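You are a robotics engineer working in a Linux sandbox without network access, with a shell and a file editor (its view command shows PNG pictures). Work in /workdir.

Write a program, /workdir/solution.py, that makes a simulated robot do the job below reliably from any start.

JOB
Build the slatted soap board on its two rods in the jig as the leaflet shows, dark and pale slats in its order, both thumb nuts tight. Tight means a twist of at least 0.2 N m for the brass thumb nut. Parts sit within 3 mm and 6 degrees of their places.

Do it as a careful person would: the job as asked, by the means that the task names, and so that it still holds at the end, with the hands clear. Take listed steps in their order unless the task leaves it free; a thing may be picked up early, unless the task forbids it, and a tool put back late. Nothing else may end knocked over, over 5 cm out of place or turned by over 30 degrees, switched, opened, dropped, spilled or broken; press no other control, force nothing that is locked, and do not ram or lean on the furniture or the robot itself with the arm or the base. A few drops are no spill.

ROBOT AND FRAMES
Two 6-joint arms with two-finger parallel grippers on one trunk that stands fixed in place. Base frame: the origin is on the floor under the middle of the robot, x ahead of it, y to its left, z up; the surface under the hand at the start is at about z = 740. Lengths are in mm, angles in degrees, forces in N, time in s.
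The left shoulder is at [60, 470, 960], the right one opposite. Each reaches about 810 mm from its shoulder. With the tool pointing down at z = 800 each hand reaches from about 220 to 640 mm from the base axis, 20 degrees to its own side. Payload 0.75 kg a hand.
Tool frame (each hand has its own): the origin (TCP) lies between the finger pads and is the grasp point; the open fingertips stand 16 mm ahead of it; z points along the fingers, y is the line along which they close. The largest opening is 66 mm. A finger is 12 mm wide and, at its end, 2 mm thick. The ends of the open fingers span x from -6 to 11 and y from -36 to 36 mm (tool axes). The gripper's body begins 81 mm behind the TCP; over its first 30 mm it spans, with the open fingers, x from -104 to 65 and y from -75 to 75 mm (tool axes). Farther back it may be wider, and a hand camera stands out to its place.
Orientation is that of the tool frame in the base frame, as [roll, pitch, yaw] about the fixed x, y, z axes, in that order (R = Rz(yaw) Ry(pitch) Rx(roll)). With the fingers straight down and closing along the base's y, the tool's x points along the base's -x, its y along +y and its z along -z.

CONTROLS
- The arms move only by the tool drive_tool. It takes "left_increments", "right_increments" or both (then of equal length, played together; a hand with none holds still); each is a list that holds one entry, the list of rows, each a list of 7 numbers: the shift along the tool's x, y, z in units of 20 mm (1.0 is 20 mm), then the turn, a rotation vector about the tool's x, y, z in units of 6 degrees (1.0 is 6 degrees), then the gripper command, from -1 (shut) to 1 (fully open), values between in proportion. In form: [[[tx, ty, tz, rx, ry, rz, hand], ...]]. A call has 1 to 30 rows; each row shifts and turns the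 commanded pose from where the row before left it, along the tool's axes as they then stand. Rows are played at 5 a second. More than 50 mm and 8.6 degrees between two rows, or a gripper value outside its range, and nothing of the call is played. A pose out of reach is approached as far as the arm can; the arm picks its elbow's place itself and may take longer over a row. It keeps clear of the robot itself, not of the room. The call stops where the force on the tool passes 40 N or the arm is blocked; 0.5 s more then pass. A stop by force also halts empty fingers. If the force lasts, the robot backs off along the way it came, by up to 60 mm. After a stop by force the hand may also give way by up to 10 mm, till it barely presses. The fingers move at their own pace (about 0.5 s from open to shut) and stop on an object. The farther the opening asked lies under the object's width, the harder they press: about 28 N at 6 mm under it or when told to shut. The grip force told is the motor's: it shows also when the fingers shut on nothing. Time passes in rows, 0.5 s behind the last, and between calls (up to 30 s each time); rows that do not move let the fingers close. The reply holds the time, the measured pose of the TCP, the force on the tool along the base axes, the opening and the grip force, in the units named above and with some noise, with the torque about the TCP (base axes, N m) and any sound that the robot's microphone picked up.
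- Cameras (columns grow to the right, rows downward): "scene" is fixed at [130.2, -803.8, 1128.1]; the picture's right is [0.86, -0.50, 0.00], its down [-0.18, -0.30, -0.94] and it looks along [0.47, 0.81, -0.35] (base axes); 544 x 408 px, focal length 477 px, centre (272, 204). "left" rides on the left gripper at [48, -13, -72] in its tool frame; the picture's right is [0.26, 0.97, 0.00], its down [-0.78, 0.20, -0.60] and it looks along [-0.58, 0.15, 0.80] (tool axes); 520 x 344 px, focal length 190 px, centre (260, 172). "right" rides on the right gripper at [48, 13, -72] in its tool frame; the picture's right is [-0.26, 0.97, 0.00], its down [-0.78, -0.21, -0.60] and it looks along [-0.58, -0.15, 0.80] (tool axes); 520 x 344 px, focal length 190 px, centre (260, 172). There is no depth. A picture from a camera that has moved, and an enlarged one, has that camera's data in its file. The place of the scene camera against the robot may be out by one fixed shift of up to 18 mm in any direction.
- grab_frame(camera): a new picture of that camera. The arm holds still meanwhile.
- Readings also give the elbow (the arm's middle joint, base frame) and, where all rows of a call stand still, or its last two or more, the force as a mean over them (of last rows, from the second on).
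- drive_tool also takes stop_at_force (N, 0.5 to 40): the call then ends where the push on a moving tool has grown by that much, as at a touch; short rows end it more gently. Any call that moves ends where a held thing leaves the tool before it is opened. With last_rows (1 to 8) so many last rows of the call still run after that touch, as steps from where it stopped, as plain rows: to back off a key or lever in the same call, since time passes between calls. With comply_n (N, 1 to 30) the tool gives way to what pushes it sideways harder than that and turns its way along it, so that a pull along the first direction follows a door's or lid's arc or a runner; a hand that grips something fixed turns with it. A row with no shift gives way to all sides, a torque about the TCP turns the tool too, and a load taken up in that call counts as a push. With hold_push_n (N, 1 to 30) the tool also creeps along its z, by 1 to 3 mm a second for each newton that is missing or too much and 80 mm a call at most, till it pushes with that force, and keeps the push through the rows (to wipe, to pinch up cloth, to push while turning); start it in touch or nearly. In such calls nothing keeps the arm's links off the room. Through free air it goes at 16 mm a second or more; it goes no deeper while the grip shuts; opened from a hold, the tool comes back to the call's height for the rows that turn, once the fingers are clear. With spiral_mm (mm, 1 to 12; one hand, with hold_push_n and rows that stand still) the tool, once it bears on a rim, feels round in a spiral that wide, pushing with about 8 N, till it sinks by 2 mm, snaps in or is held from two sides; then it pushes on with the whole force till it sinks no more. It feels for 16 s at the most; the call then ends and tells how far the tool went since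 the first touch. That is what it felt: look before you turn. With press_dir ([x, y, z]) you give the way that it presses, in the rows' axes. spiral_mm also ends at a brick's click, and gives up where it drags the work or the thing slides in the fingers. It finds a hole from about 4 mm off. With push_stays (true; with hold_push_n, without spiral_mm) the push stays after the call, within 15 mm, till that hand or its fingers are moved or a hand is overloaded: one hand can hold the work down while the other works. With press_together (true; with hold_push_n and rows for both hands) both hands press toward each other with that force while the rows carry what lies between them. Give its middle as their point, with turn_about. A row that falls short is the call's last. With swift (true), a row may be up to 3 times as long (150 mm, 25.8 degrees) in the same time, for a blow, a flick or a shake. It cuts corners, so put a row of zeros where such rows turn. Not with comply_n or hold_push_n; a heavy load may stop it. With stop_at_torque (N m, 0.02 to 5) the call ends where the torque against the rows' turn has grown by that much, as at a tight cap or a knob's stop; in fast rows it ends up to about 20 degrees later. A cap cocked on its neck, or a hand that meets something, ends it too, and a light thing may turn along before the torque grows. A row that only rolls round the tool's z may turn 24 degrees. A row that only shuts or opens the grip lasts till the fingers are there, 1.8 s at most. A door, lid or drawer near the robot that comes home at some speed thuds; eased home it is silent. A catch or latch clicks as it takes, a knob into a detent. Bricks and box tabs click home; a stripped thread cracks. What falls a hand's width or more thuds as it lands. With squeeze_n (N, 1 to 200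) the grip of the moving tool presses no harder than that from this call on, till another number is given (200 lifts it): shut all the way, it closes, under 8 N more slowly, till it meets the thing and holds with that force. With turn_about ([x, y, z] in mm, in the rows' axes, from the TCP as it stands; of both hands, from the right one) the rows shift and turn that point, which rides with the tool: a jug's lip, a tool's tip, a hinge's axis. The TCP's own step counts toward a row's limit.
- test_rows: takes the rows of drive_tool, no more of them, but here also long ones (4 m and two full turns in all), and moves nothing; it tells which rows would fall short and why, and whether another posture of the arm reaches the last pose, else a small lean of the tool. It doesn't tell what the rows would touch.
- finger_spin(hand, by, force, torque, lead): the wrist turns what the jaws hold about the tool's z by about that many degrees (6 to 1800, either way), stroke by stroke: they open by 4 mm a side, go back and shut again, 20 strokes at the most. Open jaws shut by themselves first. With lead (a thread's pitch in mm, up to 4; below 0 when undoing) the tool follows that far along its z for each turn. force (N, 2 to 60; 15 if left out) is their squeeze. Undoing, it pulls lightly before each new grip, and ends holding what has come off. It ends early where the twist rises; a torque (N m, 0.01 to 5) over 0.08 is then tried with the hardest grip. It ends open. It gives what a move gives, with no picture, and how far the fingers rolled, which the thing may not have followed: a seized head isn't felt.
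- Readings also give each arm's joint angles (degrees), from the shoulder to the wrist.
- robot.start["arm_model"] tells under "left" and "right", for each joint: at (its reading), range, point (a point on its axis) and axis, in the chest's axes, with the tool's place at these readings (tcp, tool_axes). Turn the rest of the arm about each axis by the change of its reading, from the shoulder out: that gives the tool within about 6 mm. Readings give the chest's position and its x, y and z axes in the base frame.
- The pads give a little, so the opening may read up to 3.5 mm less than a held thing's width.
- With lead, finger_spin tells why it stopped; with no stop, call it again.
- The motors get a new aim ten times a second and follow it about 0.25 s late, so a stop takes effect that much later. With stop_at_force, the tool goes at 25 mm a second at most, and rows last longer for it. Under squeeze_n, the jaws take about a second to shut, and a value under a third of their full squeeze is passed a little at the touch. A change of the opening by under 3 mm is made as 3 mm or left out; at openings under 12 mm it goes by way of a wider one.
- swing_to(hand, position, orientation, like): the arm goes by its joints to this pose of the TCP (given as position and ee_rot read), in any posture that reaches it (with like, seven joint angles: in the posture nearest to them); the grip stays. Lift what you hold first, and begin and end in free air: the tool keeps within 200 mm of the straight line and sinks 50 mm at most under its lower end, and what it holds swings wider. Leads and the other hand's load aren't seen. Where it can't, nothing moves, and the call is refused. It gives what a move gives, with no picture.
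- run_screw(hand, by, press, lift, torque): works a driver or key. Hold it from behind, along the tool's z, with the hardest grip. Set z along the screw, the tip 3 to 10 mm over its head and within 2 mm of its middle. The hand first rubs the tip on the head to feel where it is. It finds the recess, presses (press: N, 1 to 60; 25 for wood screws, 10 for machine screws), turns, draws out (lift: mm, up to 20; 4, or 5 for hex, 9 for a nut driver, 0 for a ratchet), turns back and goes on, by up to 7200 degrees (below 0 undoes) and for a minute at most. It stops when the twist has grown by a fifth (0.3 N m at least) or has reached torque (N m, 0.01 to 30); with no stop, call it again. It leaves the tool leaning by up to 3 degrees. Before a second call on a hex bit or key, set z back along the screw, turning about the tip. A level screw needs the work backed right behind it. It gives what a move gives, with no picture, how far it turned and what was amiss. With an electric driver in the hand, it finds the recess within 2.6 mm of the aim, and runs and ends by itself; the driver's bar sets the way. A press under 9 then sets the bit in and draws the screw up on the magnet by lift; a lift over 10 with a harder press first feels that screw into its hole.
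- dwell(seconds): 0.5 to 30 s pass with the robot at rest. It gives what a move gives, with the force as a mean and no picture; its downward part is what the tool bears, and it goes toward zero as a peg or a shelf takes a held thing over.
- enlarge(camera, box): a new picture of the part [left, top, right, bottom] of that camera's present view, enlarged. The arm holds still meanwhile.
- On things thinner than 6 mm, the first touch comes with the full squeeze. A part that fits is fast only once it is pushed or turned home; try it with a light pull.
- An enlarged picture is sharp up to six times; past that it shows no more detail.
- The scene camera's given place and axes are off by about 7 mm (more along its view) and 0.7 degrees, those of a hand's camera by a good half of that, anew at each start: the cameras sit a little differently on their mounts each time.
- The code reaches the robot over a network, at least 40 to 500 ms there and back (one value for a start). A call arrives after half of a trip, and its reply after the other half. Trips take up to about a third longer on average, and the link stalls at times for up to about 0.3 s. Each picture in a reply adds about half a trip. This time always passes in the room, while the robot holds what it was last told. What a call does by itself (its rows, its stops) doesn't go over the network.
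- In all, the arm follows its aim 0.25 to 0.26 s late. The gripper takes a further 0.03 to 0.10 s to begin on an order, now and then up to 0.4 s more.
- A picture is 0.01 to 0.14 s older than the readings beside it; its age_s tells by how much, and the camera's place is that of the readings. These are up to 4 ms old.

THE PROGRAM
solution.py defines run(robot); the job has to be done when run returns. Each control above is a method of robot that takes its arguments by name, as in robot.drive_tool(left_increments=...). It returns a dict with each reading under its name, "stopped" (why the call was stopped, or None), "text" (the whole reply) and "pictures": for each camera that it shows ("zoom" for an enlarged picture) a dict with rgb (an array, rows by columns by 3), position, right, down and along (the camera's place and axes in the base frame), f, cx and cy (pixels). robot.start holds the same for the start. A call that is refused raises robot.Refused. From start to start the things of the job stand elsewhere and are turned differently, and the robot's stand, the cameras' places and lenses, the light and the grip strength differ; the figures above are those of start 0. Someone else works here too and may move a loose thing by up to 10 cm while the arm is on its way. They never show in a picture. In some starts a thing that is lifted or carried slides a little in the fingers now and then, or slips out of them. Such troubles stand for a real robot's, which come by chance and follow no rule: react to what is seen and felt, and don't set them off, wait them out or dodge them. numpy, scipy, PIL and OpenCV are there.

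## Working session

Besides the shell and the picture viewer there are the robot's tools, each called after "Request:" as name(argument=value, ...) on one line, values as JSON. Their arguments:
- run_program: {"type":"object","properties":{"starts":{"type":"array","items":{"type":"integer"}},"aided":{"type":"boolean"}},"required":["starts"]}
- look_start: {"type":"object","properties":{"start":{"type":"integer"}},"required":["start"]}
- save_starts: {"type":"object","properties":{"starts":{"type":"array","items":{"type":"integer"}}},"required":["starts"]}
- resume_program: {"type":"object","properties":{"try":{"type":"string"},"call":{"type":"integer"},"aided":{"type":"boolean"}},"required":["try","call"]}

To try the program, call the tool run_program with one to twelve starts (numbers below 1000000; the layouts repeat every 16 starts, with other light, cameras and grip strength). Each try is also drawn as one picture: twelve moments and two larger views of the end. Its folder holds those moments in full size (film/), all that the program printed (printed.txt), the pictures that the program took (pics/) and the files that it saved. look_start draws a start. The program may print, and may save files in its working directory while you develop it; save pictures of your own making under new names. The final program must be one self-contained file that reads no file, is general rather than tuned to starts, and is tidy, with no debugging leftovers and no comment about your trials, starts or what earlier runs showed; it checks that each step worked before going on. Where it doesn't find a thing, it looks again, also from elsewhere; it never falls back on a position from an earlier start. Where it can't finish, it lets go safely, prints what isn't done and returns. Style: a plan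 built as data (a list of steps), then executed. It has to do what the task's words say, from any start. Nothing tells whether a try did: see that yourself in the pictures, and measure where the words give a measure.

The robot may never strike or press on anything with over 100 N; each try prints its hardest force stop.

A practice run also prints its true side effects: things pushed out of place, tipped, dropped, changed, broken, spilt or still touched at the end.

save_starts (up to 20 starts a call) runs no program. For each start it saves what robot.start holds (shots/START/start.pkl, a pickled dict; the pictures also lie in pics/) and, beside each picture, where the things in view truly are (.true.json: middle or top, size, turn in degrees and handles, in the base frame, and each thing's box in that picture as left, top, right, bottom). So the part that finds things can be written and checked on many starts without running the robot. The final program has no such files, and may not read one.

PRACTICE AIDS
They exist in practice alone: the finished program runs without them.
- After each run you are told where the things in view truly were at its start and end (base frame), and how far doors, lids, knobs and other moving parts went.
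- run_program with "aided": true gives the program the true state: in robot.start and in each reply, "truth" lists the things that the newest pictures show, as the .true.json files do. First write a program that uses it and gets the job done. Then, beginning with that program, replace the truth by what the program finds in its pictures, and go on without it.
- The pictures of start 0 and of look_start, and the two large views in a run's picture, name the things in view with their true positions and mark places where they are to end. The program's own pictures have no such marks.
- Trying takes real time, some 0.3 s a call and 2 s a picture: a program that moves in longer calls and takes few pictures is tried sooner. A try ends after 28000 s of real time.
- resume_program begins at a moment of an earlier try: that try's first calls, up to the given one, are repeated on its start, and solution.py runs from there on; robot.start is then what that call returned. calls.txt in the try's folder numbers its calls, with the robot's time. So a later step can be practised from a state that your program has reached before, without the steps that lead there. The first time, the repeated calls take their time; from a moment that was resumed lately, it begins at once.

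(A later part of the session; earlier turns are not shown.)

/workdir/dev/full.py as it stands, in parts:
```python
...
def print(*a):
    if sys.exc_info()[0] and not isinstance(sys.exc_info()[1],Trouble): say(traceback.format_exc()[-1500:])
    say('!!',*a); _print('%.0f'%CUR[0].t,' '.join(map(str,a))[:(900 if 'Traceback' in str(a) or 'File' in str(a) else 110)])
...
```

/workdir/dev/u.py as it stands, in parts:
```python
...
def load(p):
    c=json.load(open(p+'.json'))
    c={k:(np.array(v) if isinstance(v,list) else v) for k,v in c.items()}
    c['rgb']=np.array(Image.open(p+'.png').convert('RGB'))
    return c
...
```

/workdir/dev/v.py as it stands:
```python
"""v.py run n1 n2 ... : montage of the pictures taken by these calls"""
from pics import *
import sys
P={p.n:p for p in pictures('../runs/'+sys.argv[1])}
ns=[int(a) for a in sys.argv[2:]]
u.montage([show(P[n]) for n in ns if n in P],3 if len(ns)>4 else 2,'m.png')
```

```bash
cd /workdir/runs; grep -v swing 022_start1014/log.txt | awk '$1>800 && $1<935' | cut -c1-200
```

```text
807 #468   pin right [0.3 0.1]
807 #468   grip slat 1.00 [ 0.1 -1.6 -0.3] [ 0.9  0.4 -0.9] holes [[-21.8, 12.4, 10.9], [-25.2, 12.4, 8.5]]
815 #471   settle 3 [-0.1  0.5  0.4]
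817 #474   grip slat 0.98 [-0.   0.5  0.4] [ 0.2 -0.1  0.3] holes [[-0.2, 0.1, -8.6], [0.1, 0.5, 3.2]]
823 #477   settle 3 [-1.   0.2 -5.7]
825 #480   grip slat 0.81 [-0.2 -0.2 -0.7] [ 0.1  0.5 -0.2] holes [[-0.3, 1.5, -11.8], [-0.5, 1.5, -15.7]]
832 #483   led [ 2.6  1.  12.9] planned 2 open 23.2 [array([  1.9, 108.9,   7.3]), array([   3.5, -112.5,   23.9])]
836 #489   rests slat True 0.93 [[0.6, 0.1, -0.5], [0.5, 0.1, -1.5]]
836 #489 STEP 17 put a handle on both rods at 906 mm
836 #489 take handle right [-120.   -0.  748.] tilt 48 cost 0.9
849 #496   close fit handle 0.88 [-120.2   -0.6  748. ] lean 0
854 #498   settle 2 [ 0.2 -0.6 -1. ]
856 #499   held 17.1 [-0.2 -0.3  0. ]
866 #507   pin left [0.4 0.4]
866 #507   grip handle 0.86 [-2.6  0.9 -4.1] [0.  0.4 0.2] holes [[-21.6, -14.3, 4.2], [-22.0, -14.3, 1.1]]
872 #509   settle 2 [ 0.2  0.4 -0.4]
874 #513   grip handle 0.76 [ 0.1 -0.8  1. ] [-1.1  0.5 -0.2] holes [[-0.4, -0.9, -6.8], [0.4, -1.1, 2.3]]
880 #516   settle 3 [ 1.5 -2.  -0.3]
883 #520   grip handle 0.74 [ 1.   0.5 -0. ] [ 0.9 -2.6 -0.3] holes [[0.9, -1.1, -11.6], [3.7, -1.3, -4.0]]
889 #527   rests handle False 0.77 [[0.8, -0.1, -4.0], [3.4, -0.4, 5.4]]
896 #533   rests handle False 0.90 [[1.4, 1.1, -0.5], [3.4, 0.9, 7.5]]
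896 #533 !! put a handle on both rods at 906 mm: the handle has not come to its place
932 #552 survey [0, 0, 2, 0] [('nu', -182, -269, 754), ('nu', -188, -168, 754)]
932 #552 !! put a handle on both rods at 906 mm: no handle is to be had
```

```bash
cd /workdir/dev; cat vf.py | head -30; python3 vf.py 022_start1014 507 513 520 527 533
```

```text
"""vf.py run n1 n2 ...: pictures of the fits that ended at these calls, with the fitted part drawn"""
from pics import *
import sys
run='../runs/'+sys.argv[1]
P={p.n:p for p in pictures(run)}; F=pickle.load(open(run+'/fits.pkl','rb')); ims=[]
for n in map(int,sys.argv[2:]):
    f=[f for f in F if f['n']==n][-1]; part=Part(f['kind'],f['result'][0])
    for k,cam,bl in f['pics']:
        p=P[k]; p.camera=cam; p.blockers=bl
        if p.f>300: ims.append(show(p,[part],[np.array([0,y,ROD_TOP]) for y in (-95,95)],text='%.2f'%f['result'][1]))
u.montage(ims,3 if len(ims)>4 else 2,'m.png')
```

View /workdir/dev/m.png

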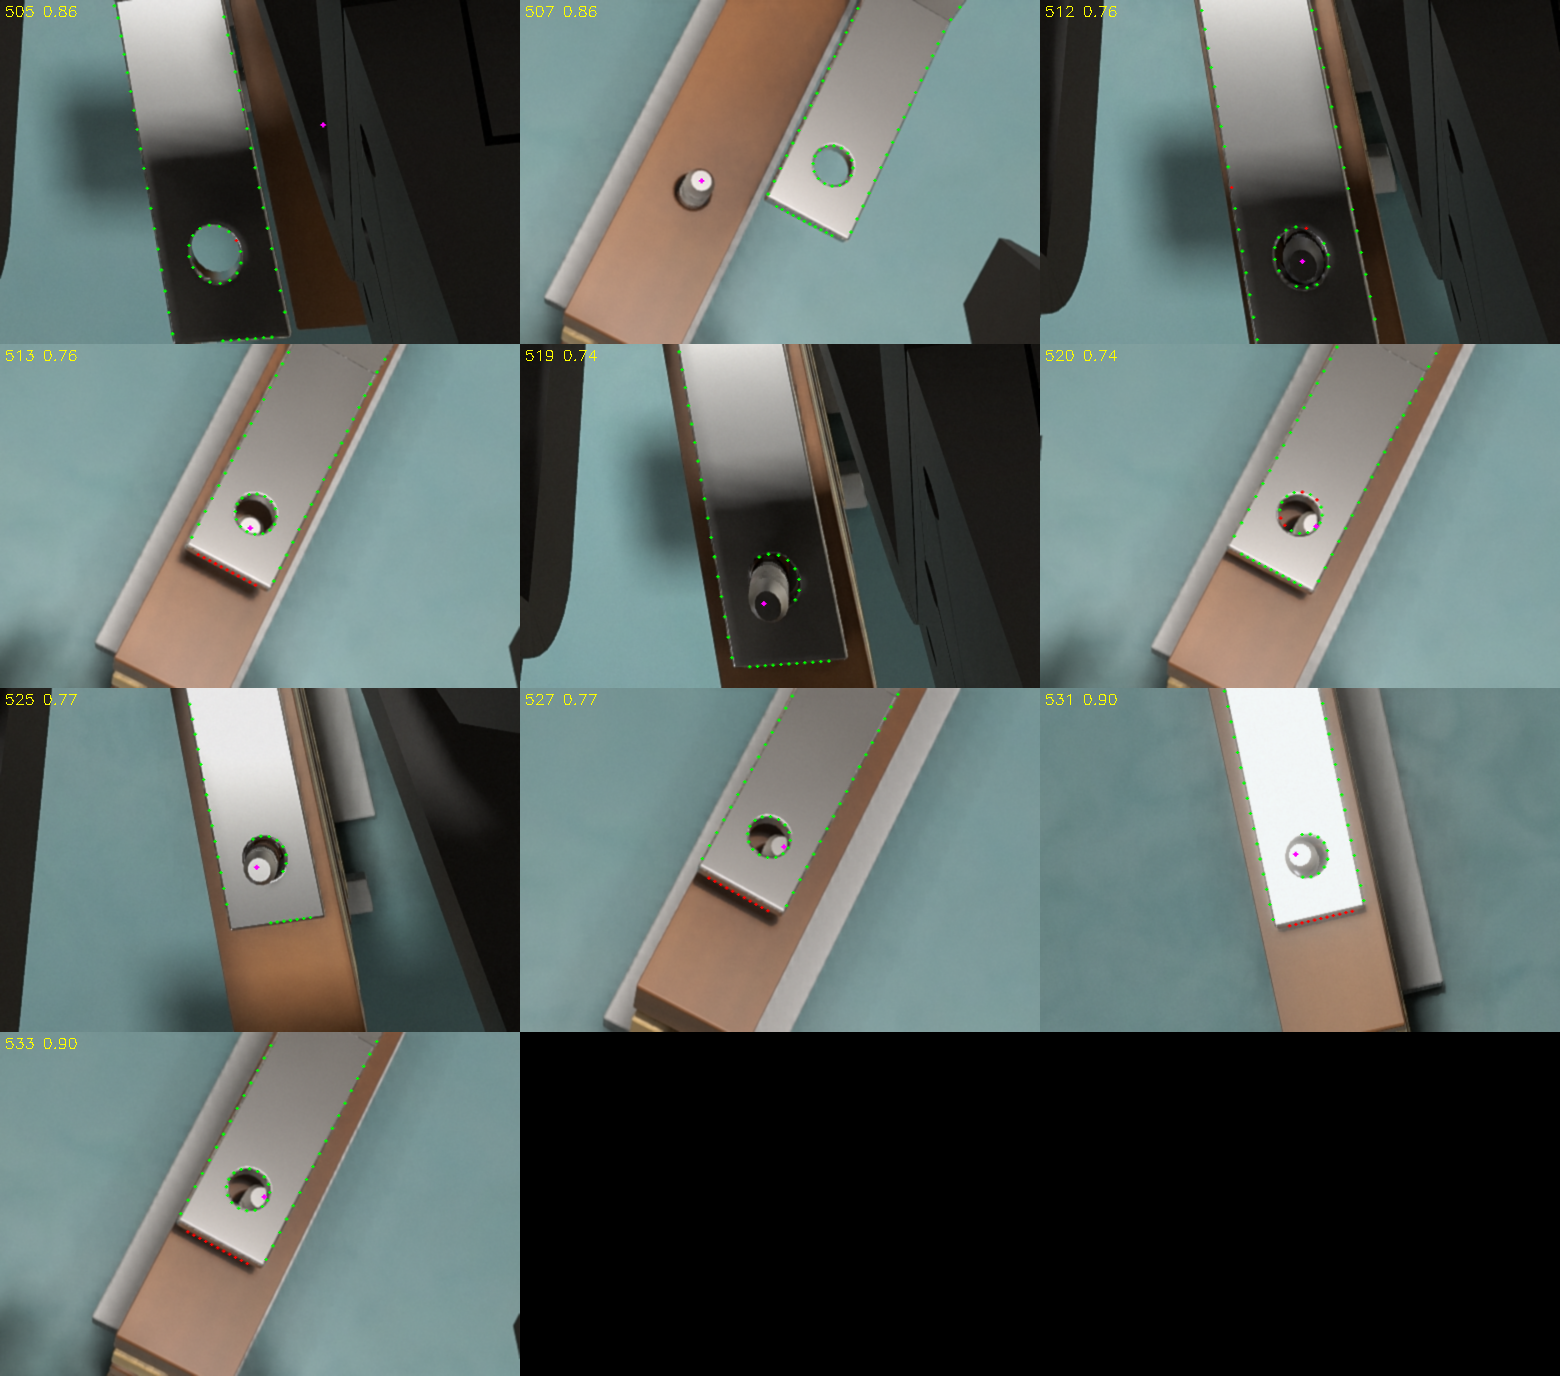

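```bash
cd /workdir/runs; for r in 020_* 022_start101[02]; do echo == $r; awk '/STEP 17/{f=1} /STEP 18/{f=0} f' $r/log.txt | grep -E 'grip|settle|rests|!!' | head -14| cut -c1-150; done
```

```text
== 020_start0
749 #460 !! put a handle on both rods at 906 mm: the handle is not where it was
780 #480   settle 1 [ 0.2 -0.9 -0.6]
799 #491   grip handle 0.85 [-1.4 -0.7 -1. ] [-2.6 -0.1  0.2] holes [[-19.8, -13.6, 10.1], [-19.9, -13.6, 9.9]]
802 #492   settle 1 [-0.3  0.2  0. ]
804 #495   grip handle 0.95 [-1.1 -0.3 -0.2] [-0.6  1.4 -0. ] holes [[0.1, -1.5, -6.5], [1.6, -1.7, 0.7]]
809 #498   settle 3 [ 0.7 -1.7  0.7]
811 #501   grip handle 0.96 [0.7 0.1 0. ] [ 0.1 -0.5 -0. ] holes [[0.6, -1.3, -8.3], [0.3, -1.3, -8.3]]
817 #508   rests handle True 0.91 [[1.1, -0.8, -1.0], [0.6, -0.8, 0.3]]
== 020_start3
668 #409   settle 1 [ 0.2 -0.1 -0.2]
680 #418   grip handle 0.89 [-1.6 -1.5  5.7] [0.4 7.3 2.2] holes [[-14.4, -14.8, 29.7], [-20.9, -16.5, 4.7]]
685 #420   settle 2 [-0.9  0.3 -1.9]
687 #423   grip handle 0.96 [-4.   0.5 -1.3] [ 1.1  7.  -1.6] holes [[-3.7, -2.6, 5.4], [1.8, -3.0, -5.1]]
691 #425   settle 1 [ 0.5 -0.6  0.5]
693 #428   grip handle 1.00 [-3.4  0.1 -2.2] [ 0.7  6.9 -0.2] holes [[-1.3, -1.7, 4.1], [-2.1, -2.0, -6.8]]
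697 #430   settle 1 [-0.1  0.8  1. ]
699 #432   grip handle 1.00 [-3.6 -0.1 -1.2] [-0.1  5.4  0.1] holes [[-2.3, -2.8, 0.9], [-2.6, -2.9, -4.9]]
703 #434   settle 1 [-0.9 -0.2 -1.6]
705 #436   grip handle 0.93 [-1.6  0.1 -0.2] [-0.   2.9 -0.5] holes [[0.0, -0.1, -0.3], [1.5, -0.1, 2.7]]
709 #438   settle 1 [0.7 0.6 0.5]
711 #440   grip handle 0.95 [-2.   0.4 -0.4] [0.6 3.6 0.1] holes [[-0.4, -0.3, -0.1], [-0.7, -0.3, -0.1]]
714 #442   settle 1 [ 0.4  0.4 -0.1]
716 #444   grip handle 0.93 [-2.1  0.2 -0.2] [ 0.1  3.3 -0.2] holes [[-0.2, -2.4, -0.5], [0.6, -2.4, 0.9]]
== 020_start5
689 #469   settle 2 [ 0.2 -1.1 -0.2]
700 #478   grip handle 0.87 [-0.2 -0.1  0. ] [ 0.1 -0.9 -0.3] holes [[-20.8, -14.3, 10.6], [-20.2, -14.3, 13.2]]
703 #480   settle 2 [-0.6  0.  -0.8]
705 #483   grip handle 0.89 [-2.6 -0.9 -0.8] [-1.5  3.4  0.7] holes [[0.2, -2.2, -3.1], [-2.3, -2.2, -2.8]]
710 #486   settle 2 [ 0.1  0.2 -0.6]
711 #489   grip handle 0.89 [-1.8  0.4 -0.6] [ 0.7  3.2 -0.2] holes [[-0.4, -2.5, -2.9], [0.5, -2.5, -2.6]]
714 #491   settle 1 [ 0.2 -0.6 -0.9]
716 #494   grip handle 0.91 [-2.5  0.3 -1.3] [ 0.8  4.4 -0.1] holes [[-2.5, -1.9, -0.6], [-2.4, -1.9, -3.5]]
720 #496   settle 1 [-0.1 -0.7 -0.6]
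721 #499   grip handle 0.82 [-0.2  0.1  0.6] [-0.2 -1.  -0.2] holes [[0.6, -0.9, -8.0], [1.0, -1.4, 6.6]]
726 #502   settle 3 [ 2.2 -0.8 -0.2]
728 #505   grip handle 0.90 [ 0.4  0.3 -0.4] [0.7 0.2 0. ] holes [[1.3, -1.2, -5.2], [2.1, -1.2, -7.0]]
732 #512   rests handle True 0.95 [[0.7, -0.1, -0.6], [0.9, -0.1, -0.2]]
== 020_start8
686 #446   settle 1 [0.9 0.1 0.4]
698 #455   grip handle 0.86 [0.1 0.6 0.3] [ 1.6 -0.2  0.1] holes [[-20.7, -13.1, 10.7], [-20.1, -13.1, 11.8]]
702 #457   settle 2 [-0.1 -0.4 -0.5]
704 #460   grip handle 0.89 [-3.1 -0.  -0.9] [-0.4  3.7 -0. ] holes [[-0.3, -2.7, -2.1], [-0.1, -2.7, -1.8]]
710 #464   settle 3 [ 0.8 -2.8 -1.5]
712 #467   grip handle 0.88 [-0.4  0.7  1.8] [ 0.7  0.6 -0.5] holes [[-0.2, -1.8, -2.5], [2.8, -2.1, 7.5]]
719 #471   settle 3 [-0.8  0.9 -0.1]
720 #474   grip handle 0.86 [-2.9 -0.9 -2.2] [-1.4  5.4  0.4] holes [[0.5, -0.5, 2.6], [-1.1, -0.6, -2.3]]
724 #476   settle 1 [-0.4  0.2  0.7]
726 #478   grip handle 0.82 [ 1.8 -0.6  0.9] [-0.9 -2.8 -0.2] holes [[1.6, 4.4, -8.3], [1.3, 3.1, 13.8]]
731 #481   settle 2 [ 0.4  0.1 -0.7]
733 #484   grip handle 0.97 [-4.   0.1 -2. ] [0.3 6.3 0.3] holes [[1.2, -2.3, 1.9], [-0.1, -2.5, -6.5]]
738 #487   settle 2 [-0.3  0.2  1. ]
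740 #489   grip handle 0.84 [0.6 0.1 0.7] [-0.1 -1.7 -0.1] holes [[-0.2, -0.6, -9.4], [0.2, -1.4, 8.2]]
== 022_start1010
962 #507   settle 1 [-0.3  0.8  0.6]
975 #516   grip handle 0.86 [-0.2 -1.2 -1.1] [-2.5 -0.1  0.3] holes [[-18.2, -14.4, 10.4], [-19.0, -14.4, 9.6]]
979 #517   settle 1 [ 0.9 -0.2 -1.1]
982 #521   grip handle 0.89 [ 0.7 -0.3  1.6] [-0.1 -0.3 -0.1] holes [[-0.3, 0.7, -6.4], [0.1, 0.3, 5.7]]
985 #522   settle 1 [ 0.7 -0.2  0.5]
988 #526   grip handle 0.88 [1.3 0.6 0.2] [ 1.3 -2.5 -0.1] holes [[0.8, 0.5, -7.7], [1.9, 0.3, 0.3]]
993 #528   settle 1 [-0.2  0.2  0. ]
996 #532   grip handle 0.81 [-0.1  0.2 -0.2] [0.4 0.4 0.2] holes [[0.3, -0.7, -4.7], [0.5, -0.7, -7.4]]
1003 #539   rests handle True 0.94 [[-0.3, -0.4, 0.6], [-0.1, -0.4, 0.1]]
== 022_start1012
782 #516   settle 1 [-1.2 -0.2 -1.1]
793 #525   grip handle 0.90 [ 0.  -0.8 -0.4] [-1.5  0.1 -0. ] holes [[-19.2, -15.7, 10.3], [-19.0, -15.7, 8.9]]
798 #528   settle 3 [-0.4  0.8 -0.2]
800 #532   grip handle 0.84 [-0.2 -0.1  0.7] [-0.   0.2 -0.1] holes [[0.1, -0.0, -6.6], [0.9, -0.4, 5.4]]
803 #534   settle 2 [ 0.  -0.1 -0.6]
805 #538   grip handle 0.87 [0.  0.1 0. ] [0.5 0.  0.1] holes [[0.4, -0.9, -7.1], [0.5, -0.9, -8.0]]
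811 #545   rests handle True 0.93 [[-0.3, -0.8, 0.3], [-0.4, -0.8, -0.1]]
```

```bash
cd /workdir; sed -n '/^def fit_part/,$p' src/40_parts.py
```

```text
def fit_part(part, pictures, cover, tries=3):
    """The part's best pose near its given one, and the share of its edges that then fit.

    cover is the covariance of its shift along, and its turn about, its own axes.
    """
    def observe(step):
        frame = part.frame @ nudged(pose(), step)
        return [Sight(picture, picture.visible(edges_in(frame, part.own_edges(carry(
            inverse(frame), picture.camera[:3, 3]), picture.f))), frame[:3, 3],
            np.kron(np.eye(2), part.frame[:3, :3]), worth=60) for picture in pictures]

    step, _, counts = best_fit(np.zeros(6), cover, observe, tries=tries)
    fitting, total = counts.sum(0)
    return part.frame @ nudged(pose(), step), fitting / max(total, 20)


def find_tip(picture, near):
    """Where a picture shows the bright flat end of a rod, about a point; None if it does not."""
    span = np.arange(-40, 41) * 0.15
    centres, score = near + np.dstack(np.meshgrid(span, span, [0.0], indexing="ij")), 0.0
    for out in edge_ring(0 * Z, 1.0, ANY, ANY, 16)[:, :3]:
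        inner, outer = (picture.sample(picture.project(centres + radius * out)).mean(-1)
                        for radius in (1.5, 2.3))
        score = score + np.tanh((inner - outer) / 30) / 16
    score *= picture.shows(picture.project(centres))
    best = centres[np.unravel_index(score.argmax(), score.shape)]
    weight = np.maximum(score - 0.8 * score.max(), 0) * (np.linalg.norm(centres - best, axis=-1) < 1)
    return np.tensordot(weight / weight.sum(), centres, 2) if score.max() > 0.45 else None


def mat_border(point):
    """How far a point lies outside the mat (below 0 inside), and the way out from there."""
    middle, corner = (MAT_LOW + MAT_HIGH) / 2, 12.0
    beyond = np.abs(point[:2] - middle) - (MAT_HIGH - MAT_LOW) / 2 + corner
    out = np.maximum(beyond, 0) if beyond.max() > 0 else 1.0 * (beyond == beyond.max())
    return (np.linalg.norm(np.maximum(beyond, 0)) + min(beyond.max(), 0) - corner,
            np.r_[unit(out * np.sign(point[:2] - middle)), 0])


def resting_poses(part, doubt):
    """Ways in which a part can rest about where it is: pairs of a pose and its spread."""
    outside, out = mat_border(part.centre)
    if part.kind in ROUND:
        radius, half = ROUND[part.kind]
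        ways = [(MAT_Z, 0, 1.0)] if outside < 5 else []
        if outside > -4:
            ways += [(TABLE_Z, 0, 1.0), (TABLE_Z, 33, 9.0), (TABLE_Z, 90, 6.0)]
        poses = []
        for level, lean, play in ways:
            height = level + radius * np.sin(np.radians(lean)) + half * np.cos(np.radians(lean))
            axes = spin(2, np.degrees(np.arctan2(out[1], out[0]))) @ spin(1, lean)
            poses.append((pose([*part.centre[:2], height], axes), [doubt] * 3 + [play, play, 0.1]))
        return poses
    along = unit(part.frame[:3, 0] * [1, 1, 0])
    axes = np.column_stack([along, np.cross(Z, along), Z])
    lift = SLAT[2] if part.kind == "slat" else 0.0
    poses = [(pose([*part.centre[:2], MAT_Z + lift], axes), [doubt, doubt, 0.7, 0.5, 0.2, doubt / 2])]
    if part.kind == "slat" and outside > -6:
        poses = (poses if outside < 6 else []) + [
            (pose([*part.centre[:2], TABLE_Z + lift], axes), [doubt, doubt, 0.7, 0.5, 0.2, doubt / 2]),
            (pose([*part.centre[:2], MAT_Z + lift - 3], axes), [doubt, doubt, 2.5, 12, 1.5, doubt / 2])]
    return poses


def settle_part(part, pictures, doubt):
    """Fits a lying part to the pictures in each way that it can rest; returns the share that fits."""
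    fits = []
    for k, (frame, spread) in enumerate(resting_poses(part, doubt)):
        cover = np.diag(np.square(spread))
        if part.kind in ROUND:
            cover[:3, :3] = frame[:3, :3].T @ np.diag([doubt, doubt, 0.7]) ** 2 @ frame[:3, :3]
        frame, share = fit_part(Part(part.kind, frame), pictures, cover)
        fits.append((share - 0.02 * k, frame))
    share, part.frame = max(fits, key=lambda fit: fit[0])
    return share


class Floor:
    """Maps of the mat and its surroundings, as the pictures show them on a level plane."""

    CELL, BORDER, LEVEL = 2.0, 130.0, MAT_Z + 10.0

    def __init__(self, pictures, known):
        axes = [np.arange(low - self.BORDER, high + self.BORDER, self.CELL)
                for low, high in zip(MAT_LOW, MAT_HIGH)]
        self.grid = np.stack(np.meshgrid(*axes, indexing="ij"), -1)
        points = np.dstack([self.grid, np.full(self.grid.shape[:2], self.LEVEL)])
        self.views = []
        for picture in pictures:
            pixels, steep = picture.project(points), unit(picture.camera[:3, 3] - points)[..., 2]
            seen = picture.shows(pixels) & (picture.local(points)[..., 2] > 30) & (steep > 0.5)
            self.views.append((picture, pixels, colour_classes(picture.sample(pixels)),
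                               (seen * steep ** 4).astype(np.float32)))
        self.explain(known)

    def explain(self, boxes):
        """Leaves what shows these boxes out of all later maps."""
        for picture, pixels, _, weight in self.views:
            weight *= picture.sample(pixels, boxes_outline(picture, boxes, 1)) == 0

    def share(self, colour, margin):
        """How far each place up to a margin outside the mat shows a class of colours."""
        total = sum(classes[..., colour] * weight for _, _, classes, weight in self.views)
        inside = np.all((self.grid > MAT_LOW - margin) & (self.grid < MAT_HIGH + margin), -1)
        inside &= self.grid[..., 0] > TABLE_FRONT + 14
        return total * inside / (sum(view[3] for view in self.views) + np.float32(0.01))

    def best_strip(self, share, length, width):
        """Score and pose of the strip that best covers a colour and has none of it beside it."""
        small = cv2.resize(share, None, fx=0.5, fy=0.5, interpolation=cv2.INTER_AREA)
        size, best = int(np.hypot(*small.shape)), (0.0, None)
        cells, middle = np.array([length, width]) / (2 * self.CELL), np.array(small.shape) / 2 - 0.5
        for heading in np.arange(0, 180, 2.5):
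            axes = spin(2, heading)
            place = np.column_stack([axes[:2, :2], middle - axes[:2, :2] @ [size / 2, size / 2]])
            turned = cv2.warpAffine(small, place[::-1], (size, size),
                                    flags=cv2.INTER_LINEAR | cv2.WARP_INVERSE_MAP)
            inner, wider = (cv2.blur(turned, tuple(int(n) | 1 for n in cells + more))
                            for more in ((0, -1), (6, 7)))
            _, score, _, peak = cv2.minMaxLoc(1.5 * inner - wider)
            if score > best[0]:
                index = 2 * (place @ [*peak, 1]) + 0.5
                best = (score, pose([*(self.grid[0, 0] + self.CELL * index), MAT_Z], axes))
        return best

    def discs(self, share, radius):
        """Places where a disc covers a colour and has none of it around it, best first."""
        away = self.CELL * np.hypot(*np.mgrid[-11:12, -11:12])
        inner, ring = away < radius - 1.5, (away > radius + 5) & (away < radius + 10)
        score = cv2.filter2D(share, -1, (inner / inner.sum() - ring / ring.sum()).astype(np.float32))
        peaks = (score > 0.4) & (score >= cv2.dilate(score, np.ones((9, 9))))
        return self.grid[peaks][np.argsort(-score[peaks])]


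def best_views(part, pictures, count=2):
    """The pictures that show most of a part, and from nearest."""
    def merit(picture):
        edges = edges_in(part.frame, part.own_edges(300 * Z))
        return ((len(picture.visible(edges)) / len(edges)) ** 2 * picture.f
                / np.linalg.norm(part.centre - picture.camera[:3, 3]) ** 2)

    return sorted(pictures, key=merit, reverse=True)[:count]


def slat_shade(part, pictures):
    """Dark or pale, by the colour of the slat's top."""
    points = carry(part.frame, [[x, 0, SLAT[2]] for x in range(-85, 86, 5)])
    colours = np.vstack([picture.sample(picture.project(points)[None])[0][
        picture.shows(picture.project(points))] for picture in pictures])
    return "dark" if np.median(chroma(colours)[0]) > 0.22 else "pale"


def candidates(floor, kind):
    """Rough poses at which the maps suggest a part of a kind, the likeliest first."""
    if kind in ROUND:
        radius, half = ROUND[kind]
        for place in floor.discs(floor.share(WOOD if kind == "nut" else DULL, 38), radius):
            yield pose([*place, MAT_Z + half])
        return
    for _ in range(8 if kind == "slat" else 3):
        score, frame = (floor.best_strip(floor.share(NOT_TEAL, -6), 214, 18) if kind == "handle" else
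                        floor.best_strip(np.maximum(floor.share(WARM, -6), floor.share(WOOD, 100)), 260, 24))
        if score < 0.4:
            return
        yield frame


def find_parts(pictures, fixed):
    """All loose parts that the pictures show; fixed holds the boxes of the jig and its stack."""
    parts = []
    for kind in ("slat", "handle", "nut", "spacer"):
        floor = Floor(pictures, fixed + [box for part in parts for box in part.boxes()])
        for frame in candidates(floor, kind):
            part = Part(kind, frame)
            views = best_views(part, pictures)
            if (settle_part(part, views, 2.5 if kind in ROUND else 5.0) > (0.48 if kind in ROUND else 0.55)
                    and all(np.linalg.norm(part.centre - other.centre) > 14 for other in parts)):
                part.shade = slat_shade(part, views) if kind == "slat" else ""
                parts.append(part)
            floor.explain(part.boxes())
    return parts
```

```bash
cd /workdir/runs; echo; awk '$1>278 && $1<300' 022_start1009/log.txt | cut -c1-260; echo; awk '$1>50 && $1<130' 022_start1010/log.txt | cut -c1-200; echo;  awk '$1>355 && $1<380' 022_start1010/log.txt | cut -c1-200; echo;  awk '$1>580 && $1<604' 022_start1012/log.txt | cut -c1-200;  echo;  awk '$1>110 && $1<124' 022_start1012/log.txt | cut -c1-200
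```

```text
282 #166   rests spacer True 0.83 [[-0.9, -0.4, 0.5]]
282 #166 STEP 7 put a dark slat on both rods at 813 mm
282 #166 take slat left [-30. 185. 757.] tilt 24 cost 1.6
292 #170   close fit slat 0.96 [-29.7 183.8 756.9] lean 0
294 #171   settle 1 [-0.5  0.9 -0.4]
296 #172   held 23.5 [ 0.3 -1.6 -0. ]
298 #173 !! put a dark slat on both rods at 813 mm: an arm was stopped: stopped in row 6 (left hand): the held thing left the tool; the commanded pose is now the measured one

54 #22   swing right [ 47.  41.  62.  74. -10.  52.] [47. 41. 61. 71. 10. 52.]
60 #26   close fit spacer 0.88 [ 74.7 -49.1 752.5] lean 0
68 #29   settle 3 [0.9 0.2 0.6]
69 #30   held 17.9 [ 0.4 -1.4 -0.1]
69 #30   shift to [-85. 130. 757.]
74 #33 !! move aside what the stack would shut in: the spacer in the hand cannot be made out
74 #33   shift to [-85.   5. 755.]
78 #36   grip spacer 0.78 [0.7 0.1 1.7] [-0.3 -0.3  0. ] holes [[-82.4, -91.1, -133.5]]
86 #41   close fit spacer 0.83 [-81.9   6.  753.1] lean 0
114 #56 survey [5, 1, 2, 10] [('sld', -30, 402, 758), ('slp', -30, 347, 758), ('slp', -30, 293, 757), ('sld', -30, 239, 757), ('sld', -30, 185, 757), ('ha', -120, 0, 749), ('nu', -68, -250, 754), ('nu
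114 #56 take spacer right [-82.   6. 753.] tilt 30 cost 1.0
124 #57   swing right [  51.   38.   59.  -84.   10. -109.] [  50.   38.   59.  -88.  -10. -109.]

358 #187   settle 1 [-0.1 -0.6 -0.7]
360 #189   grip spacer 0.98 [-0.  -0.   0.2] [-0.2 -0.   0. ] holes [[-0.9, 0.0, -8.0]]
367 #194   rests spacer False 0.88 [[-0.5, -2.1, 6.2]]
377 #196 !! put a spacer on the left rod at 799 mm: an arm was stopped: it did not follow its rows

582 #377   settle 1 [ 0.2 -0.5  0. ]
584 #378   held 17.9 [0.3 0.4 0.4]
584 #378   shift to [-110.  155.  757.]
590 #379   swing right [ 46.  31.  84.  53.  10. -21.] [ 47.  31.  85.  56. -10. -20.]
597 #383   grip spacer 0.80 [-0.   0.1  0.8] [ 0.9  1.4 -0. ] holes [[-109.7, 59.0, -133.8]]
602 #386 !! put a spacer on the right rod at 883 mm: an arm was stopped: it did not follow its rows

113 #61   rests spacer True 0.85 [[0.3, 0.4, 0.7]]
113 #61 STEP 3 put a spacer on the left rod at 771 mm
113 #61 take spacer right [107.  -5. 753.] tilt 38 cost 0.3
117 #62   swing right [ 32.  24.  77.  83. -10.  94.] [31. 24. 77. 81. 10. 94.]
122 #66   close fit spacer 0.00 [107.3  -5.1 753. ] lean 0
122 #66 !! put a spacer on the left rod at 771 mm: the spacer is not where it was
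```

```bash
cd /workdir/runs; cat > ../dev/calls.py <<'E'
import pickle,sys,numpy as np
log,_=pickle.load(open('/workdir/runs/'+sys.argv[1]+'/log.pkl','rb'))
for n in range(int(sys.argv[2]),int(sys.argv[3])+1):
    name,k,r=log[n-1]
    if name in('grab_frame','enlarge'): continue
    hands=[h for h in('left','right') if h+'_increments' in k] or [k.get('hand')]
    print(n,name,'%.0f'%r['time_s'],[(h[0],len(k.get(h+'_increments',[[0]])[0]),r[h+'_position'],r[h+'_contact_force'],r[h+'_opening'],r[h+'_joint angles']) for h in hands],r['stopped'] or '')
    if len(sys.argv)>4: print('   ',[l for l in r['text'].split('\n') if not l.startswith(('left_','right_','chest','time'))])
E
python3 ../dev/calls.py 022_start1009 171 176 t; echo; python3 ../dev/calls.py 022_start1010 186 198 t; echo; python3 ../dev/calls.py 022_start1012 384 388 t; awk '$1>296 && $1<345' 022_start1009/log.txt | cut -c1-220;  awk '$1>376 && $1<425' 022_start1010/log.txt | cut -c1-200
```

```text
171 drive_tool 294 [('l', 6, [345.1, 78.9, 764.7], [0.6, -2.8, -1.4], 38.0, [61.6, 36.8, 0.0, 99.3, 145.8, -35.4, 90.3])] 
    ["left joints allow a turn about the tool's z of: [260.0, -80.0]"]
172 drive_tool 296 [('l', 1, [345.1, 79.2, 764.5], [-0.5, 0.8, 0.6], 23.5, [61.6, 36.8, 0.0, 99.4, 145.7, -35.3, 90.3])] 
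    ["left joints allow a turn about the tool's z of: [260.0, -80.0]"]
173 drive_tool 298 [('l', 14, [394.4, 42.0, 919.6], [-1.4, 2.3, -1.7], 0.0, [59.7, 23.0, 0.0, 94.0, 142.6, -36.9, 83.4])] stopped in row 6 (left hand): the held thing left the tool; the commanded pose is now the measured one
    ["left joints allow a turn about the tool's z of: [260.0, -90.0]", 'stopped in row 6 (left hand): the held thing left the tool; the commanded pose is now the measured one']
174 swing_to 299 [('l', 1, [394.3, 42.2, 919.5], [-0.7, 2.5, -1.9], 0.0, [59.7, 23.0, 0.0, 94.0, 142.7, -37.0, 83.3])] 
    []
175 drive_tool 300 [('l', 1, [394.2, 43.6, 917.5], [2.7, -5.9, -0.1], 11.0, [59.7, 22.9, 0.0, 94.5, 142.1, -36.8, 83.7])] 
    ["left joints allow a turn about the tool's z of: [260.0, -90.0]"]
176 drive_tool 302 [('l', 6, [369.8, 53.9, 957.5], [-0.2, 0.0, -0.9], 11.0, [61.9, 16.2, 0.0, 96.6, 144.6, -41.7, 81.8])] 
    ["left joints allow a turn about the tool's z of: [250.0, -90.0]"]

187 drive_tool 358 [('r', 6, [483.3, 37.1, 928.8], [-2.6, -3.0, -2.9], 19.1, [42.7, 51.5, 0.0, 40.7, -151.1, -63.4, -51.3])] 
    ["right joints allow a turn about the tool's z of: [220.0, -120.0]"]
188 drive_tool 360 [('r', 6, [482.5, 37.2, 917.1], [6.1, 5.6, 0.0], 19.1, [42.6, 51.5, 0.0, 43.0, -150.3, -61.3, -52.4])] 
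    ["right joints allow a turn about the tool's z of: [220.0, -120.0]"]
190 drive_tool 364 [('r', 9, [483.2, 36.6, 806.4], [7.3, 6.6, -1.6], 19.1, [42.5, 59.0, 0.0, 49.9, -144.8, -49.3, -62.1])] 
    ["right joints allow a turn about the tool's z of: [230.0, -110.0]"]
191 drive_tool 365 [('r', 1, [483.0, 37.1, 806.8], [3.3, 1.4, -1.3], 30.0, [42.5, 59.0, 0.0, 49.9, -144.6, -49.3, -62.4])] 
    ["right joints allow a turn about the tool's z of: [230.0, -110.0]"]
192 drive_tool 367 [('r', 6, [478.3, 17.0, 847.9], [8.5, 10.0, -2.3], 30.0, [41.2, 51.0, 0.0, 57.7, -143.5, -50.5, -64.5])] 
    ["right joints allow a turn about the tool's z of: [240.0, -110.0]"]
195 drive_tool 376 [('r', 30, [94.3, -399.8, 1590.9], [-0.1, 1.7, 5.0], 30.0, [25.9, -55.3, 0.0, 88.9, -90.6, -13.9, -93.3])] 
    ["right joints allow a turn about the tool's z of: [270.0, -80.0]"]
196 drive_tool 377 [('r', 5, [145.0, -386.8, 1555.7], [-3.2, -1.5, -1.0], 30.0, [11.1, -55.2, 0.0, 96.8, -76.3, -19.6, -93.6])] 
    ["right joints allow a turn about the tool's z of: [270.0, -80.0]"]
197 drive_tool 380 [('l', 7, [426.6, 220.3, 949.0], [-3.7, 3.8, -3.4], 65.9, [44.6, 5.9, 0.0, 111.5, 143.8, -42.7, 69.8])] 
    ["left joints allow a turn about the tool's z of: [240.0, -100.0]"]

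384 drive_tool 600 [('r', 6, [354.4, 11.8, 762.5], [0.5, -0.6, -2.0], 17.9, [71.3, 48.2, 0.0, 90.0, 99.6, -39.2, 115.6])] 
    ["right joints allow a turn about the tool's z of: [60.0, -290.0]"]
385 drive_tool 601 [('r', 1, [354.3, 11.4, 762.4], [-1.4, -2.5, -1.1], 28.8, [71.3, 48.2, 0.0, 90.0, 99.8, -39.3, 115.4])] 
    ["right joints allow a turn about the tool's z of: [60.0, -290.0]"]
386 drive_tool 602 [('r', 6, [336.4, 7.4, 782.7], [4.8, 11.0, -9.4], 28.8, [73.2, 44.0, 0.0, 93.5, 101.7, -40.4, 115.1])] 
    ["right hand out of reach, approached as far as the arm can: row 2 (row 2: the arm would meet the robot's body; short by 9.0 mm and 0.0 degrees)", "right joints allow a turn about the tool's z of: [0.0, -290.0]"]
387 swing_to 603 [('r', 1, [336.1, 6.9, 782.3], [0.1, 0.3, -1.8], 28.8, [73.2, 44.0, 0.0, 93.6, 102.1, -40.5, 115.0])] 
    []
388 drive_tool 608 [('r', 25, [462.5, -355.2, 1298.8], [-1.4, -0.9, -0.5], 28.8, [20.0, -26.0, 0.0, 112.6, 64.2, -9.5, 124.3])] 
    ["right joints allow a turn about the tool's z of: [50.0, -300.0]"]
298 #173 !! put a dark slat on both rods at 813 mm: an arm was stopped: stopped in row 6 (left hand): the held thing left the tool; the commanded pose is now the measured one
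312 #183   swing right [ 10. -14. 130. -97. -10. -81.] [ 11. -13. 130. -89.  10. -88.]
325 #192 survey [4, 1, 2, 6] [('sld', -30, 239, 757), ('sld', -30, 401, 758), ('slp', 6, 368, 757), ('sld', -45, 183, 757), ('ha', -120, 0, 748), ('nu', 124, -289, 755), ('nu', 32, -290, 755), ('sp', -177, -170, 753), ('
325 #192 take slat right [-45. 183. 757.] tilt 16 cost 2.5
329 #195   close fit slat 0.92 [-46.3 182.8 756. ] lean 0
332 #196   settle 1 [-1.   0.8  1.5]
333 #197   held 23.5 [-0.9  0.  -1.4]
377 #196 !! put a spacer on the left rod at 799 mm: an arm was stopped: it did not follow its rows
390 #204   swing right [ 13. -58. 109. -66. -12. -97.] [  18.  -57.  110.  -58.   10. -107.]
406 #213 survey [4, 1, 2, 6] [('sld', -30, 401, 757), ('slp', -30, 347, 758), ('sld', -30, 239, 757), ('sld', -30, 185, 757), ('ha', -120, 0, 748), ('nu', -168, 92, 755), ('nu', -68, -250, 754), ('sp'
415 #215   swing left [ -30.   -2.  115. -114.  -10.  -71.] [ -30.   -2.  114. -110.   10.  -75.]
420 #219   rests spacer True 0.90 [[0.1, -1.1, -1.4]]
420 #219 STEP 7 put a dark slat on both rods at 813 mm
420 #219 take slat left [-30. 185. 757.] tilt 20 cost 1.3
```

```bash
cd /workdir/dev; python3 vf.py 022_start1010 33 36 189 194; cp m.png m2.png; python3 v.py 022_start1010 31 32 33
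```

```text
(no output)
```

View /workdir/dev/m2.png

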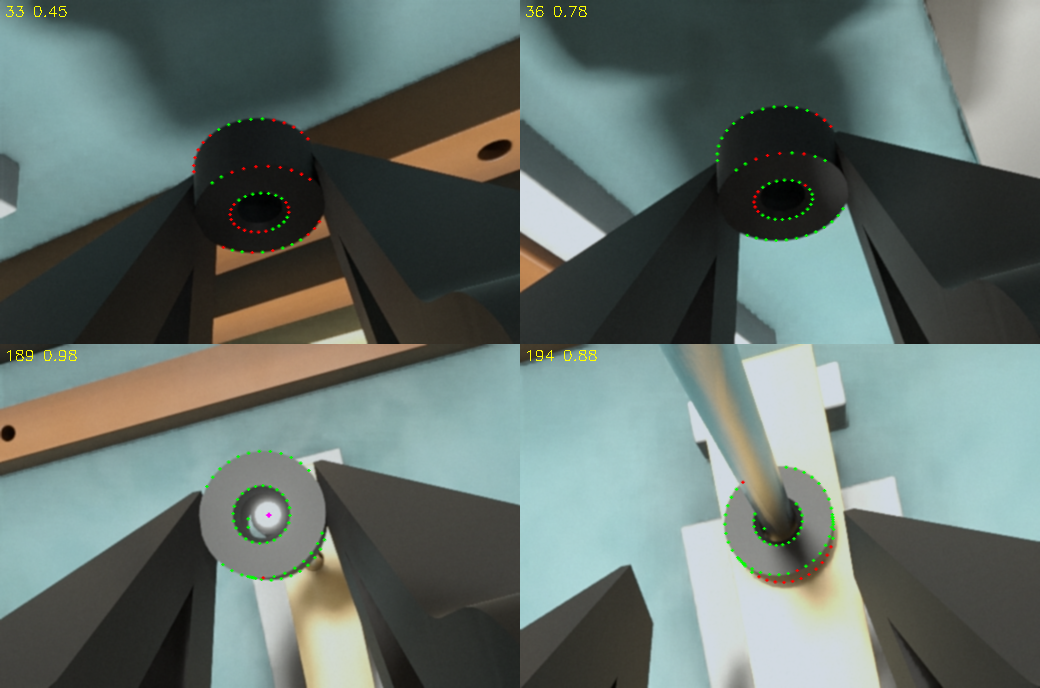

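View /workdir/dev/m.png

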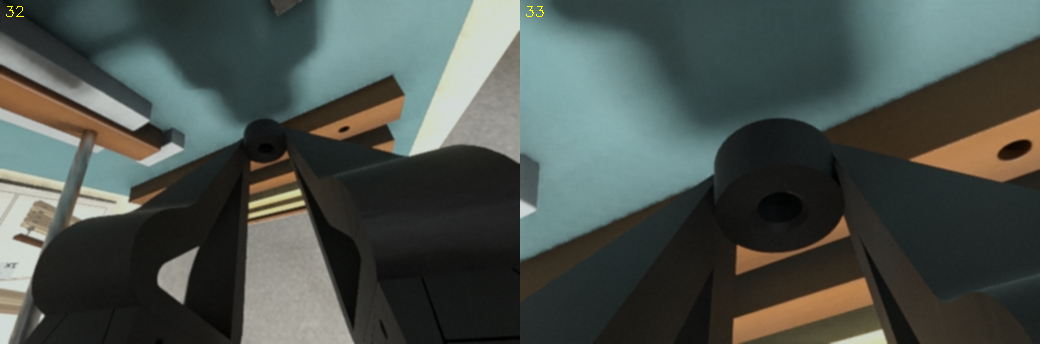

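```bash
cd /workdir/runs; for r in 022_start101[02]; do echo == $r; awk '/STEP 18/{f=1} f' $r/log.txt | grep -v swing | awk '/twist 0.0 \[-?[0-9]+\] /{n++; s=s" "$5; next} {if(n) print "   fast strokes:",s; n=0; s=""; print}' | cut -c1-250; done
```

```text
== 022_start1010
1003 #539 STEP 18 put a thumb nut on the right rod
1003 #539 take nut right [ -68. -250.  754.] tilt 38 cost 0.3
1010 #542   close fit nut 0.93 [ -68.4 -250.2  754. ] lean 1
1015 #544   settle 2 [-0.4  0.1  1.5]
1016 #545   held 24.6 [-0.6 -0.3 -0.3]
1020 #548   pin right [ 0.2 -0.5]
1020 #548   grip nut 0.89 [-0.5 -0.1  1.5] [ 0.1 -1.7  0. ] holes [[7.4, -23.8, 12.9]]
1023 #549   settle 1 [-0.2  0.2 -0.7]
1025 #551   grip nut 0.93 [-0.   0.   0.7] [ 0.2 -1.8  0. ] holes [[-0.0, -0.3, -0.2]]
   fast strokes:  [17]
1032 #556   rests nut True 0.92 [[-0.4, -0.3, 0.2]]
CK 19 call 556
1032 #556 STEP 19 turn the thumb nut on the right rod tight
1032 #556   strokes right 60 tilt 38
1037 #559   rests nut True 0.73 [[0.4, -0.4, 0.3]]
1052 #570   twist 39.0 [37, 35, 35, 36, 31, 25, 16, 12, 22]  open 38.6 off [-0.2  1.4  0.4]
   fast strokes:  [18] [17] [21] [18] [16] [22] [20] [20] [21] [20] [20] [18] [21] [17] [23] [22] [22] [18] [18] [21] [20] [20] [21] [26] [20] [19] [21] [18] [23] [41]
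1259 #640   twist 0.0 [69, 67, 55, 48, 47, 52, 37, 28, 30]  open 25.0 off [ 0.5 -0.2  0.6]
1263 #644   rests nut True 0.81 [[-0.7, -0.1, -0.6]]
1263 #644 !! A thumb nut has taken a twist of about 0.32 N m.
CK 20 call 644
1263 #644 STEP 20 put a thumb nut on the left rod
1263 #644 take nut left [-168.   92.  755.] tilt 38 cost 0.3
1268 #647   close fit nut 0.94 [-168.3   91.2  754.4] lean 0
1273 #649   settle 2 [ 0.9  0.2 -0.4]
1274 #650   held 25.0 [-0.4 -0.8 -0.5]
1279 #653   pin left [ 0.4 -0.3]
1279 #653   grip nut 0.84 [ 0.7 -0.1 -0. ] [ 0.3 -0.4  0. ] holes [[-10.7, 25.0, 7.3]]
1284 #655   settle 2 [ 0.5  0.4 -0.5]
1286 #657   grip nut 1.00 [-0.1  0.   0.3] [ 0.1  0.  -0. ] holes [[0.4, 0.3, -1.1]]
   fast strokes:  [42]
1292 #662   rests nut True 0.82 [[-0.0, 0.2, -0.7]]
CK 21 call 662
1292 #662 STEP 21 turn the thumb nut on the left rod tight
1292 #662   strokes left 60 tilt 42
1298 #665   rests nut True 0.92 [[0.4, -0.2, -0.5]]
1313 #676   twist 39.0 [10, 17, 21, 17, 37, 33, 31, 28, 41]  open 39.0 off [ 0.3 -0.8  0.3]
   fast strokes:  [39] [43] [44] [45] [49] [40] [39] [49] [44] [42] [44] [35] [45] [38] [44] [43] [42] [42] [45] [38] [40] [38] [44] [42] [45] [35] [40] [40] [46] [64]
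1519 #746   twist 0.0 [28, 42, 42, 45, 42, 54, 63, 65, 66]  open 25.0 off [ 0.4 -0.2  0.1]
1522 #750   rests nut True 0.86 [[-0.0, 0.8, -0.9]]
1522 #750 !! A thumb nut has taken a twist of about 0.37 N m.
CK 22 call 750
1522 #750 STEP 22 draw the hands clear
1536 #754 !! The soap board is built and both thumb nuts are tight.
== 022_start1012
811 #545 STEP 18 put a thumb nut on the right rod
811 #545 take nut right [-168.  -33.  755.] tilt 38 cost 0.3
827 #552   close fit nut 0.93 [-166.9  -33.   754.3] lean 1
829 #553   settle 1 [-0.2 -0.5 -0.2]
830 #554   held 25.0 [ 0.7 -0.4 -0.5]
838 #558   pin right [ 0.3 -0.7]
838 #558   grip nut 0.93 [-0.   0.1  0.1] [-0.4  1.1 -0. ] holes [[5.6, -24.1, 11.3]]
843 #561   settle 3 [ 0.8 -0.9  0. ]
845 #563   grip nut 0.91 [-0.3 -0.3  1.4] [ 0.4 -1.9  0. ] holes [[1.0, -0.4, 0.4]]
   fast strokes:  [19]
850 #568   rests nut True 0.89 [[0.2, -0.1, -0.6]]
CK 19 call 568
850 #568 STEP 19 turn the thumb nut on the right rod tight
850 #568   strokes right 80 tilt 30
854 #571   rests nut True 0.83 [[0.8, -0.1, 0.9]]
866 #584   twist 39.0 [29, 28, 27, 28, 20, 19, 19, 17, 11, 6, 2]  open 39.0 off [-0.1 -1.   0.5]
   fast strokes:  [7] [11] [5] [8] [8] [10] [14]
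925 #610   twist 0.0 [32, 31, 35, 33, 35, 21, 18, 15, 14, 10, 7]  open 25.0 off [-1.1 -1.1 -1.1]
   fast strokes:  [6] [12] [6] [9] [8] [9] [13]
984 #636   twist 0.0 [36, 32, 30, 32, 39, 21, 22, 14, 18, 13, 6]  open 24.6 off [-0.  -1.1 -0.8]
   fast strokes:  [8] [8] [12] [11] [11] [17]
1037 #660   twist 0.0 [45, 52, 55, 55, 62, 52, 49, 50, 40, 24, 24]  open 24.6 off [-0.6 -0.3 -0.8]
1041 #664   rests nut True 0.86 [[-0.3, 0.2, -0.9]]
1041 #664 !! A thumb nut has taken a twist of about 0.42 N m.
CK 20 call 664
1041 #664 STEP 20 put a thumb nut on the left rod
1041 #664 take nut right [ 139. -227.  750.] tilt 38 cost 0.5
1050 #669   close fit nut 0.86 [ 142.3 -227.2  748.1] lean 0
1050 #669 !! put a thumb nut on the left rod: the nut lies otherwise
1050 #669 take nut right [ 142. -227.  748.] tilt 42 cost 1.0
1054 #672   close fit nut 0.66 [ 140.2 -228.9  747. ] lean 1
1057 #674   settle 2 [0.7 1.  1.6]
1059 #675   held 25.0 [-2.1 -1.7 -1.1]
1063 #678   pin right [0.5 0. ]
1063 #678   grip nut 1.00 [1.8 0.2 1.1] [-0.3  8.2 -0. ] holes [[-23.2, -9.5, 12.4]]
1067 #680   settle 2 [0.5 0.2 1.6]
1069 #682   grip nut 1.00 [-0.5 -0.2  1.6] [ 0.  -0.5  0. ] holes [[-0.9, 0.3, -1.3]]
   fast strokes:  [35]
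1074 #687   rests nut True 0.86 [[-0.6, -0.0, -0.7]]
CK 21 call 687
1074 #687 STEP 21 turn the thumb nut on the left rod tight
1074 #687   strokes right 60 tilt 42
1078 #690   rests nut True 0.87 [[-0.4, -0.2, -0.4]]
1088 #701   twist 39.0 [12, 12, 15, 16, 20, 27, 34, 28, 38]  open 39.0 off [ 1.2 -1.6 -3.1]
   fast strokes:  [35] [35] [33] [33] [34] [36] [34] [39] [41] [37] [41] [35] [39] [34] [32] [36] [40] [35] [30] [36] [31] [35] [34] [36] [32] [36] [40] [41] [41] [44]
1274 #771   twist 0.0 [31, 27, 34, 33, 44, 49, 55, 69, 72]  open 24.6 off [ 0.3 -0.2 -0.8]
1284 #781   twist 0.0 [50, 49, 54, 52, 41, 55, 71, 62, 65]  open 25.0 off [ 1.8 -0.9 -0.2]
1287 #785   rests nut True 0.79 [[-0.2, 0.3, -0.8]]
1287 #785 !! A thumb nut has taken a twist of about 0.39 N m.
CK 22 call 785
1287 #785 STEP 22 draw the hands clear
1295 #788 !! The soap board is built and both thumb nuts are tight.
```

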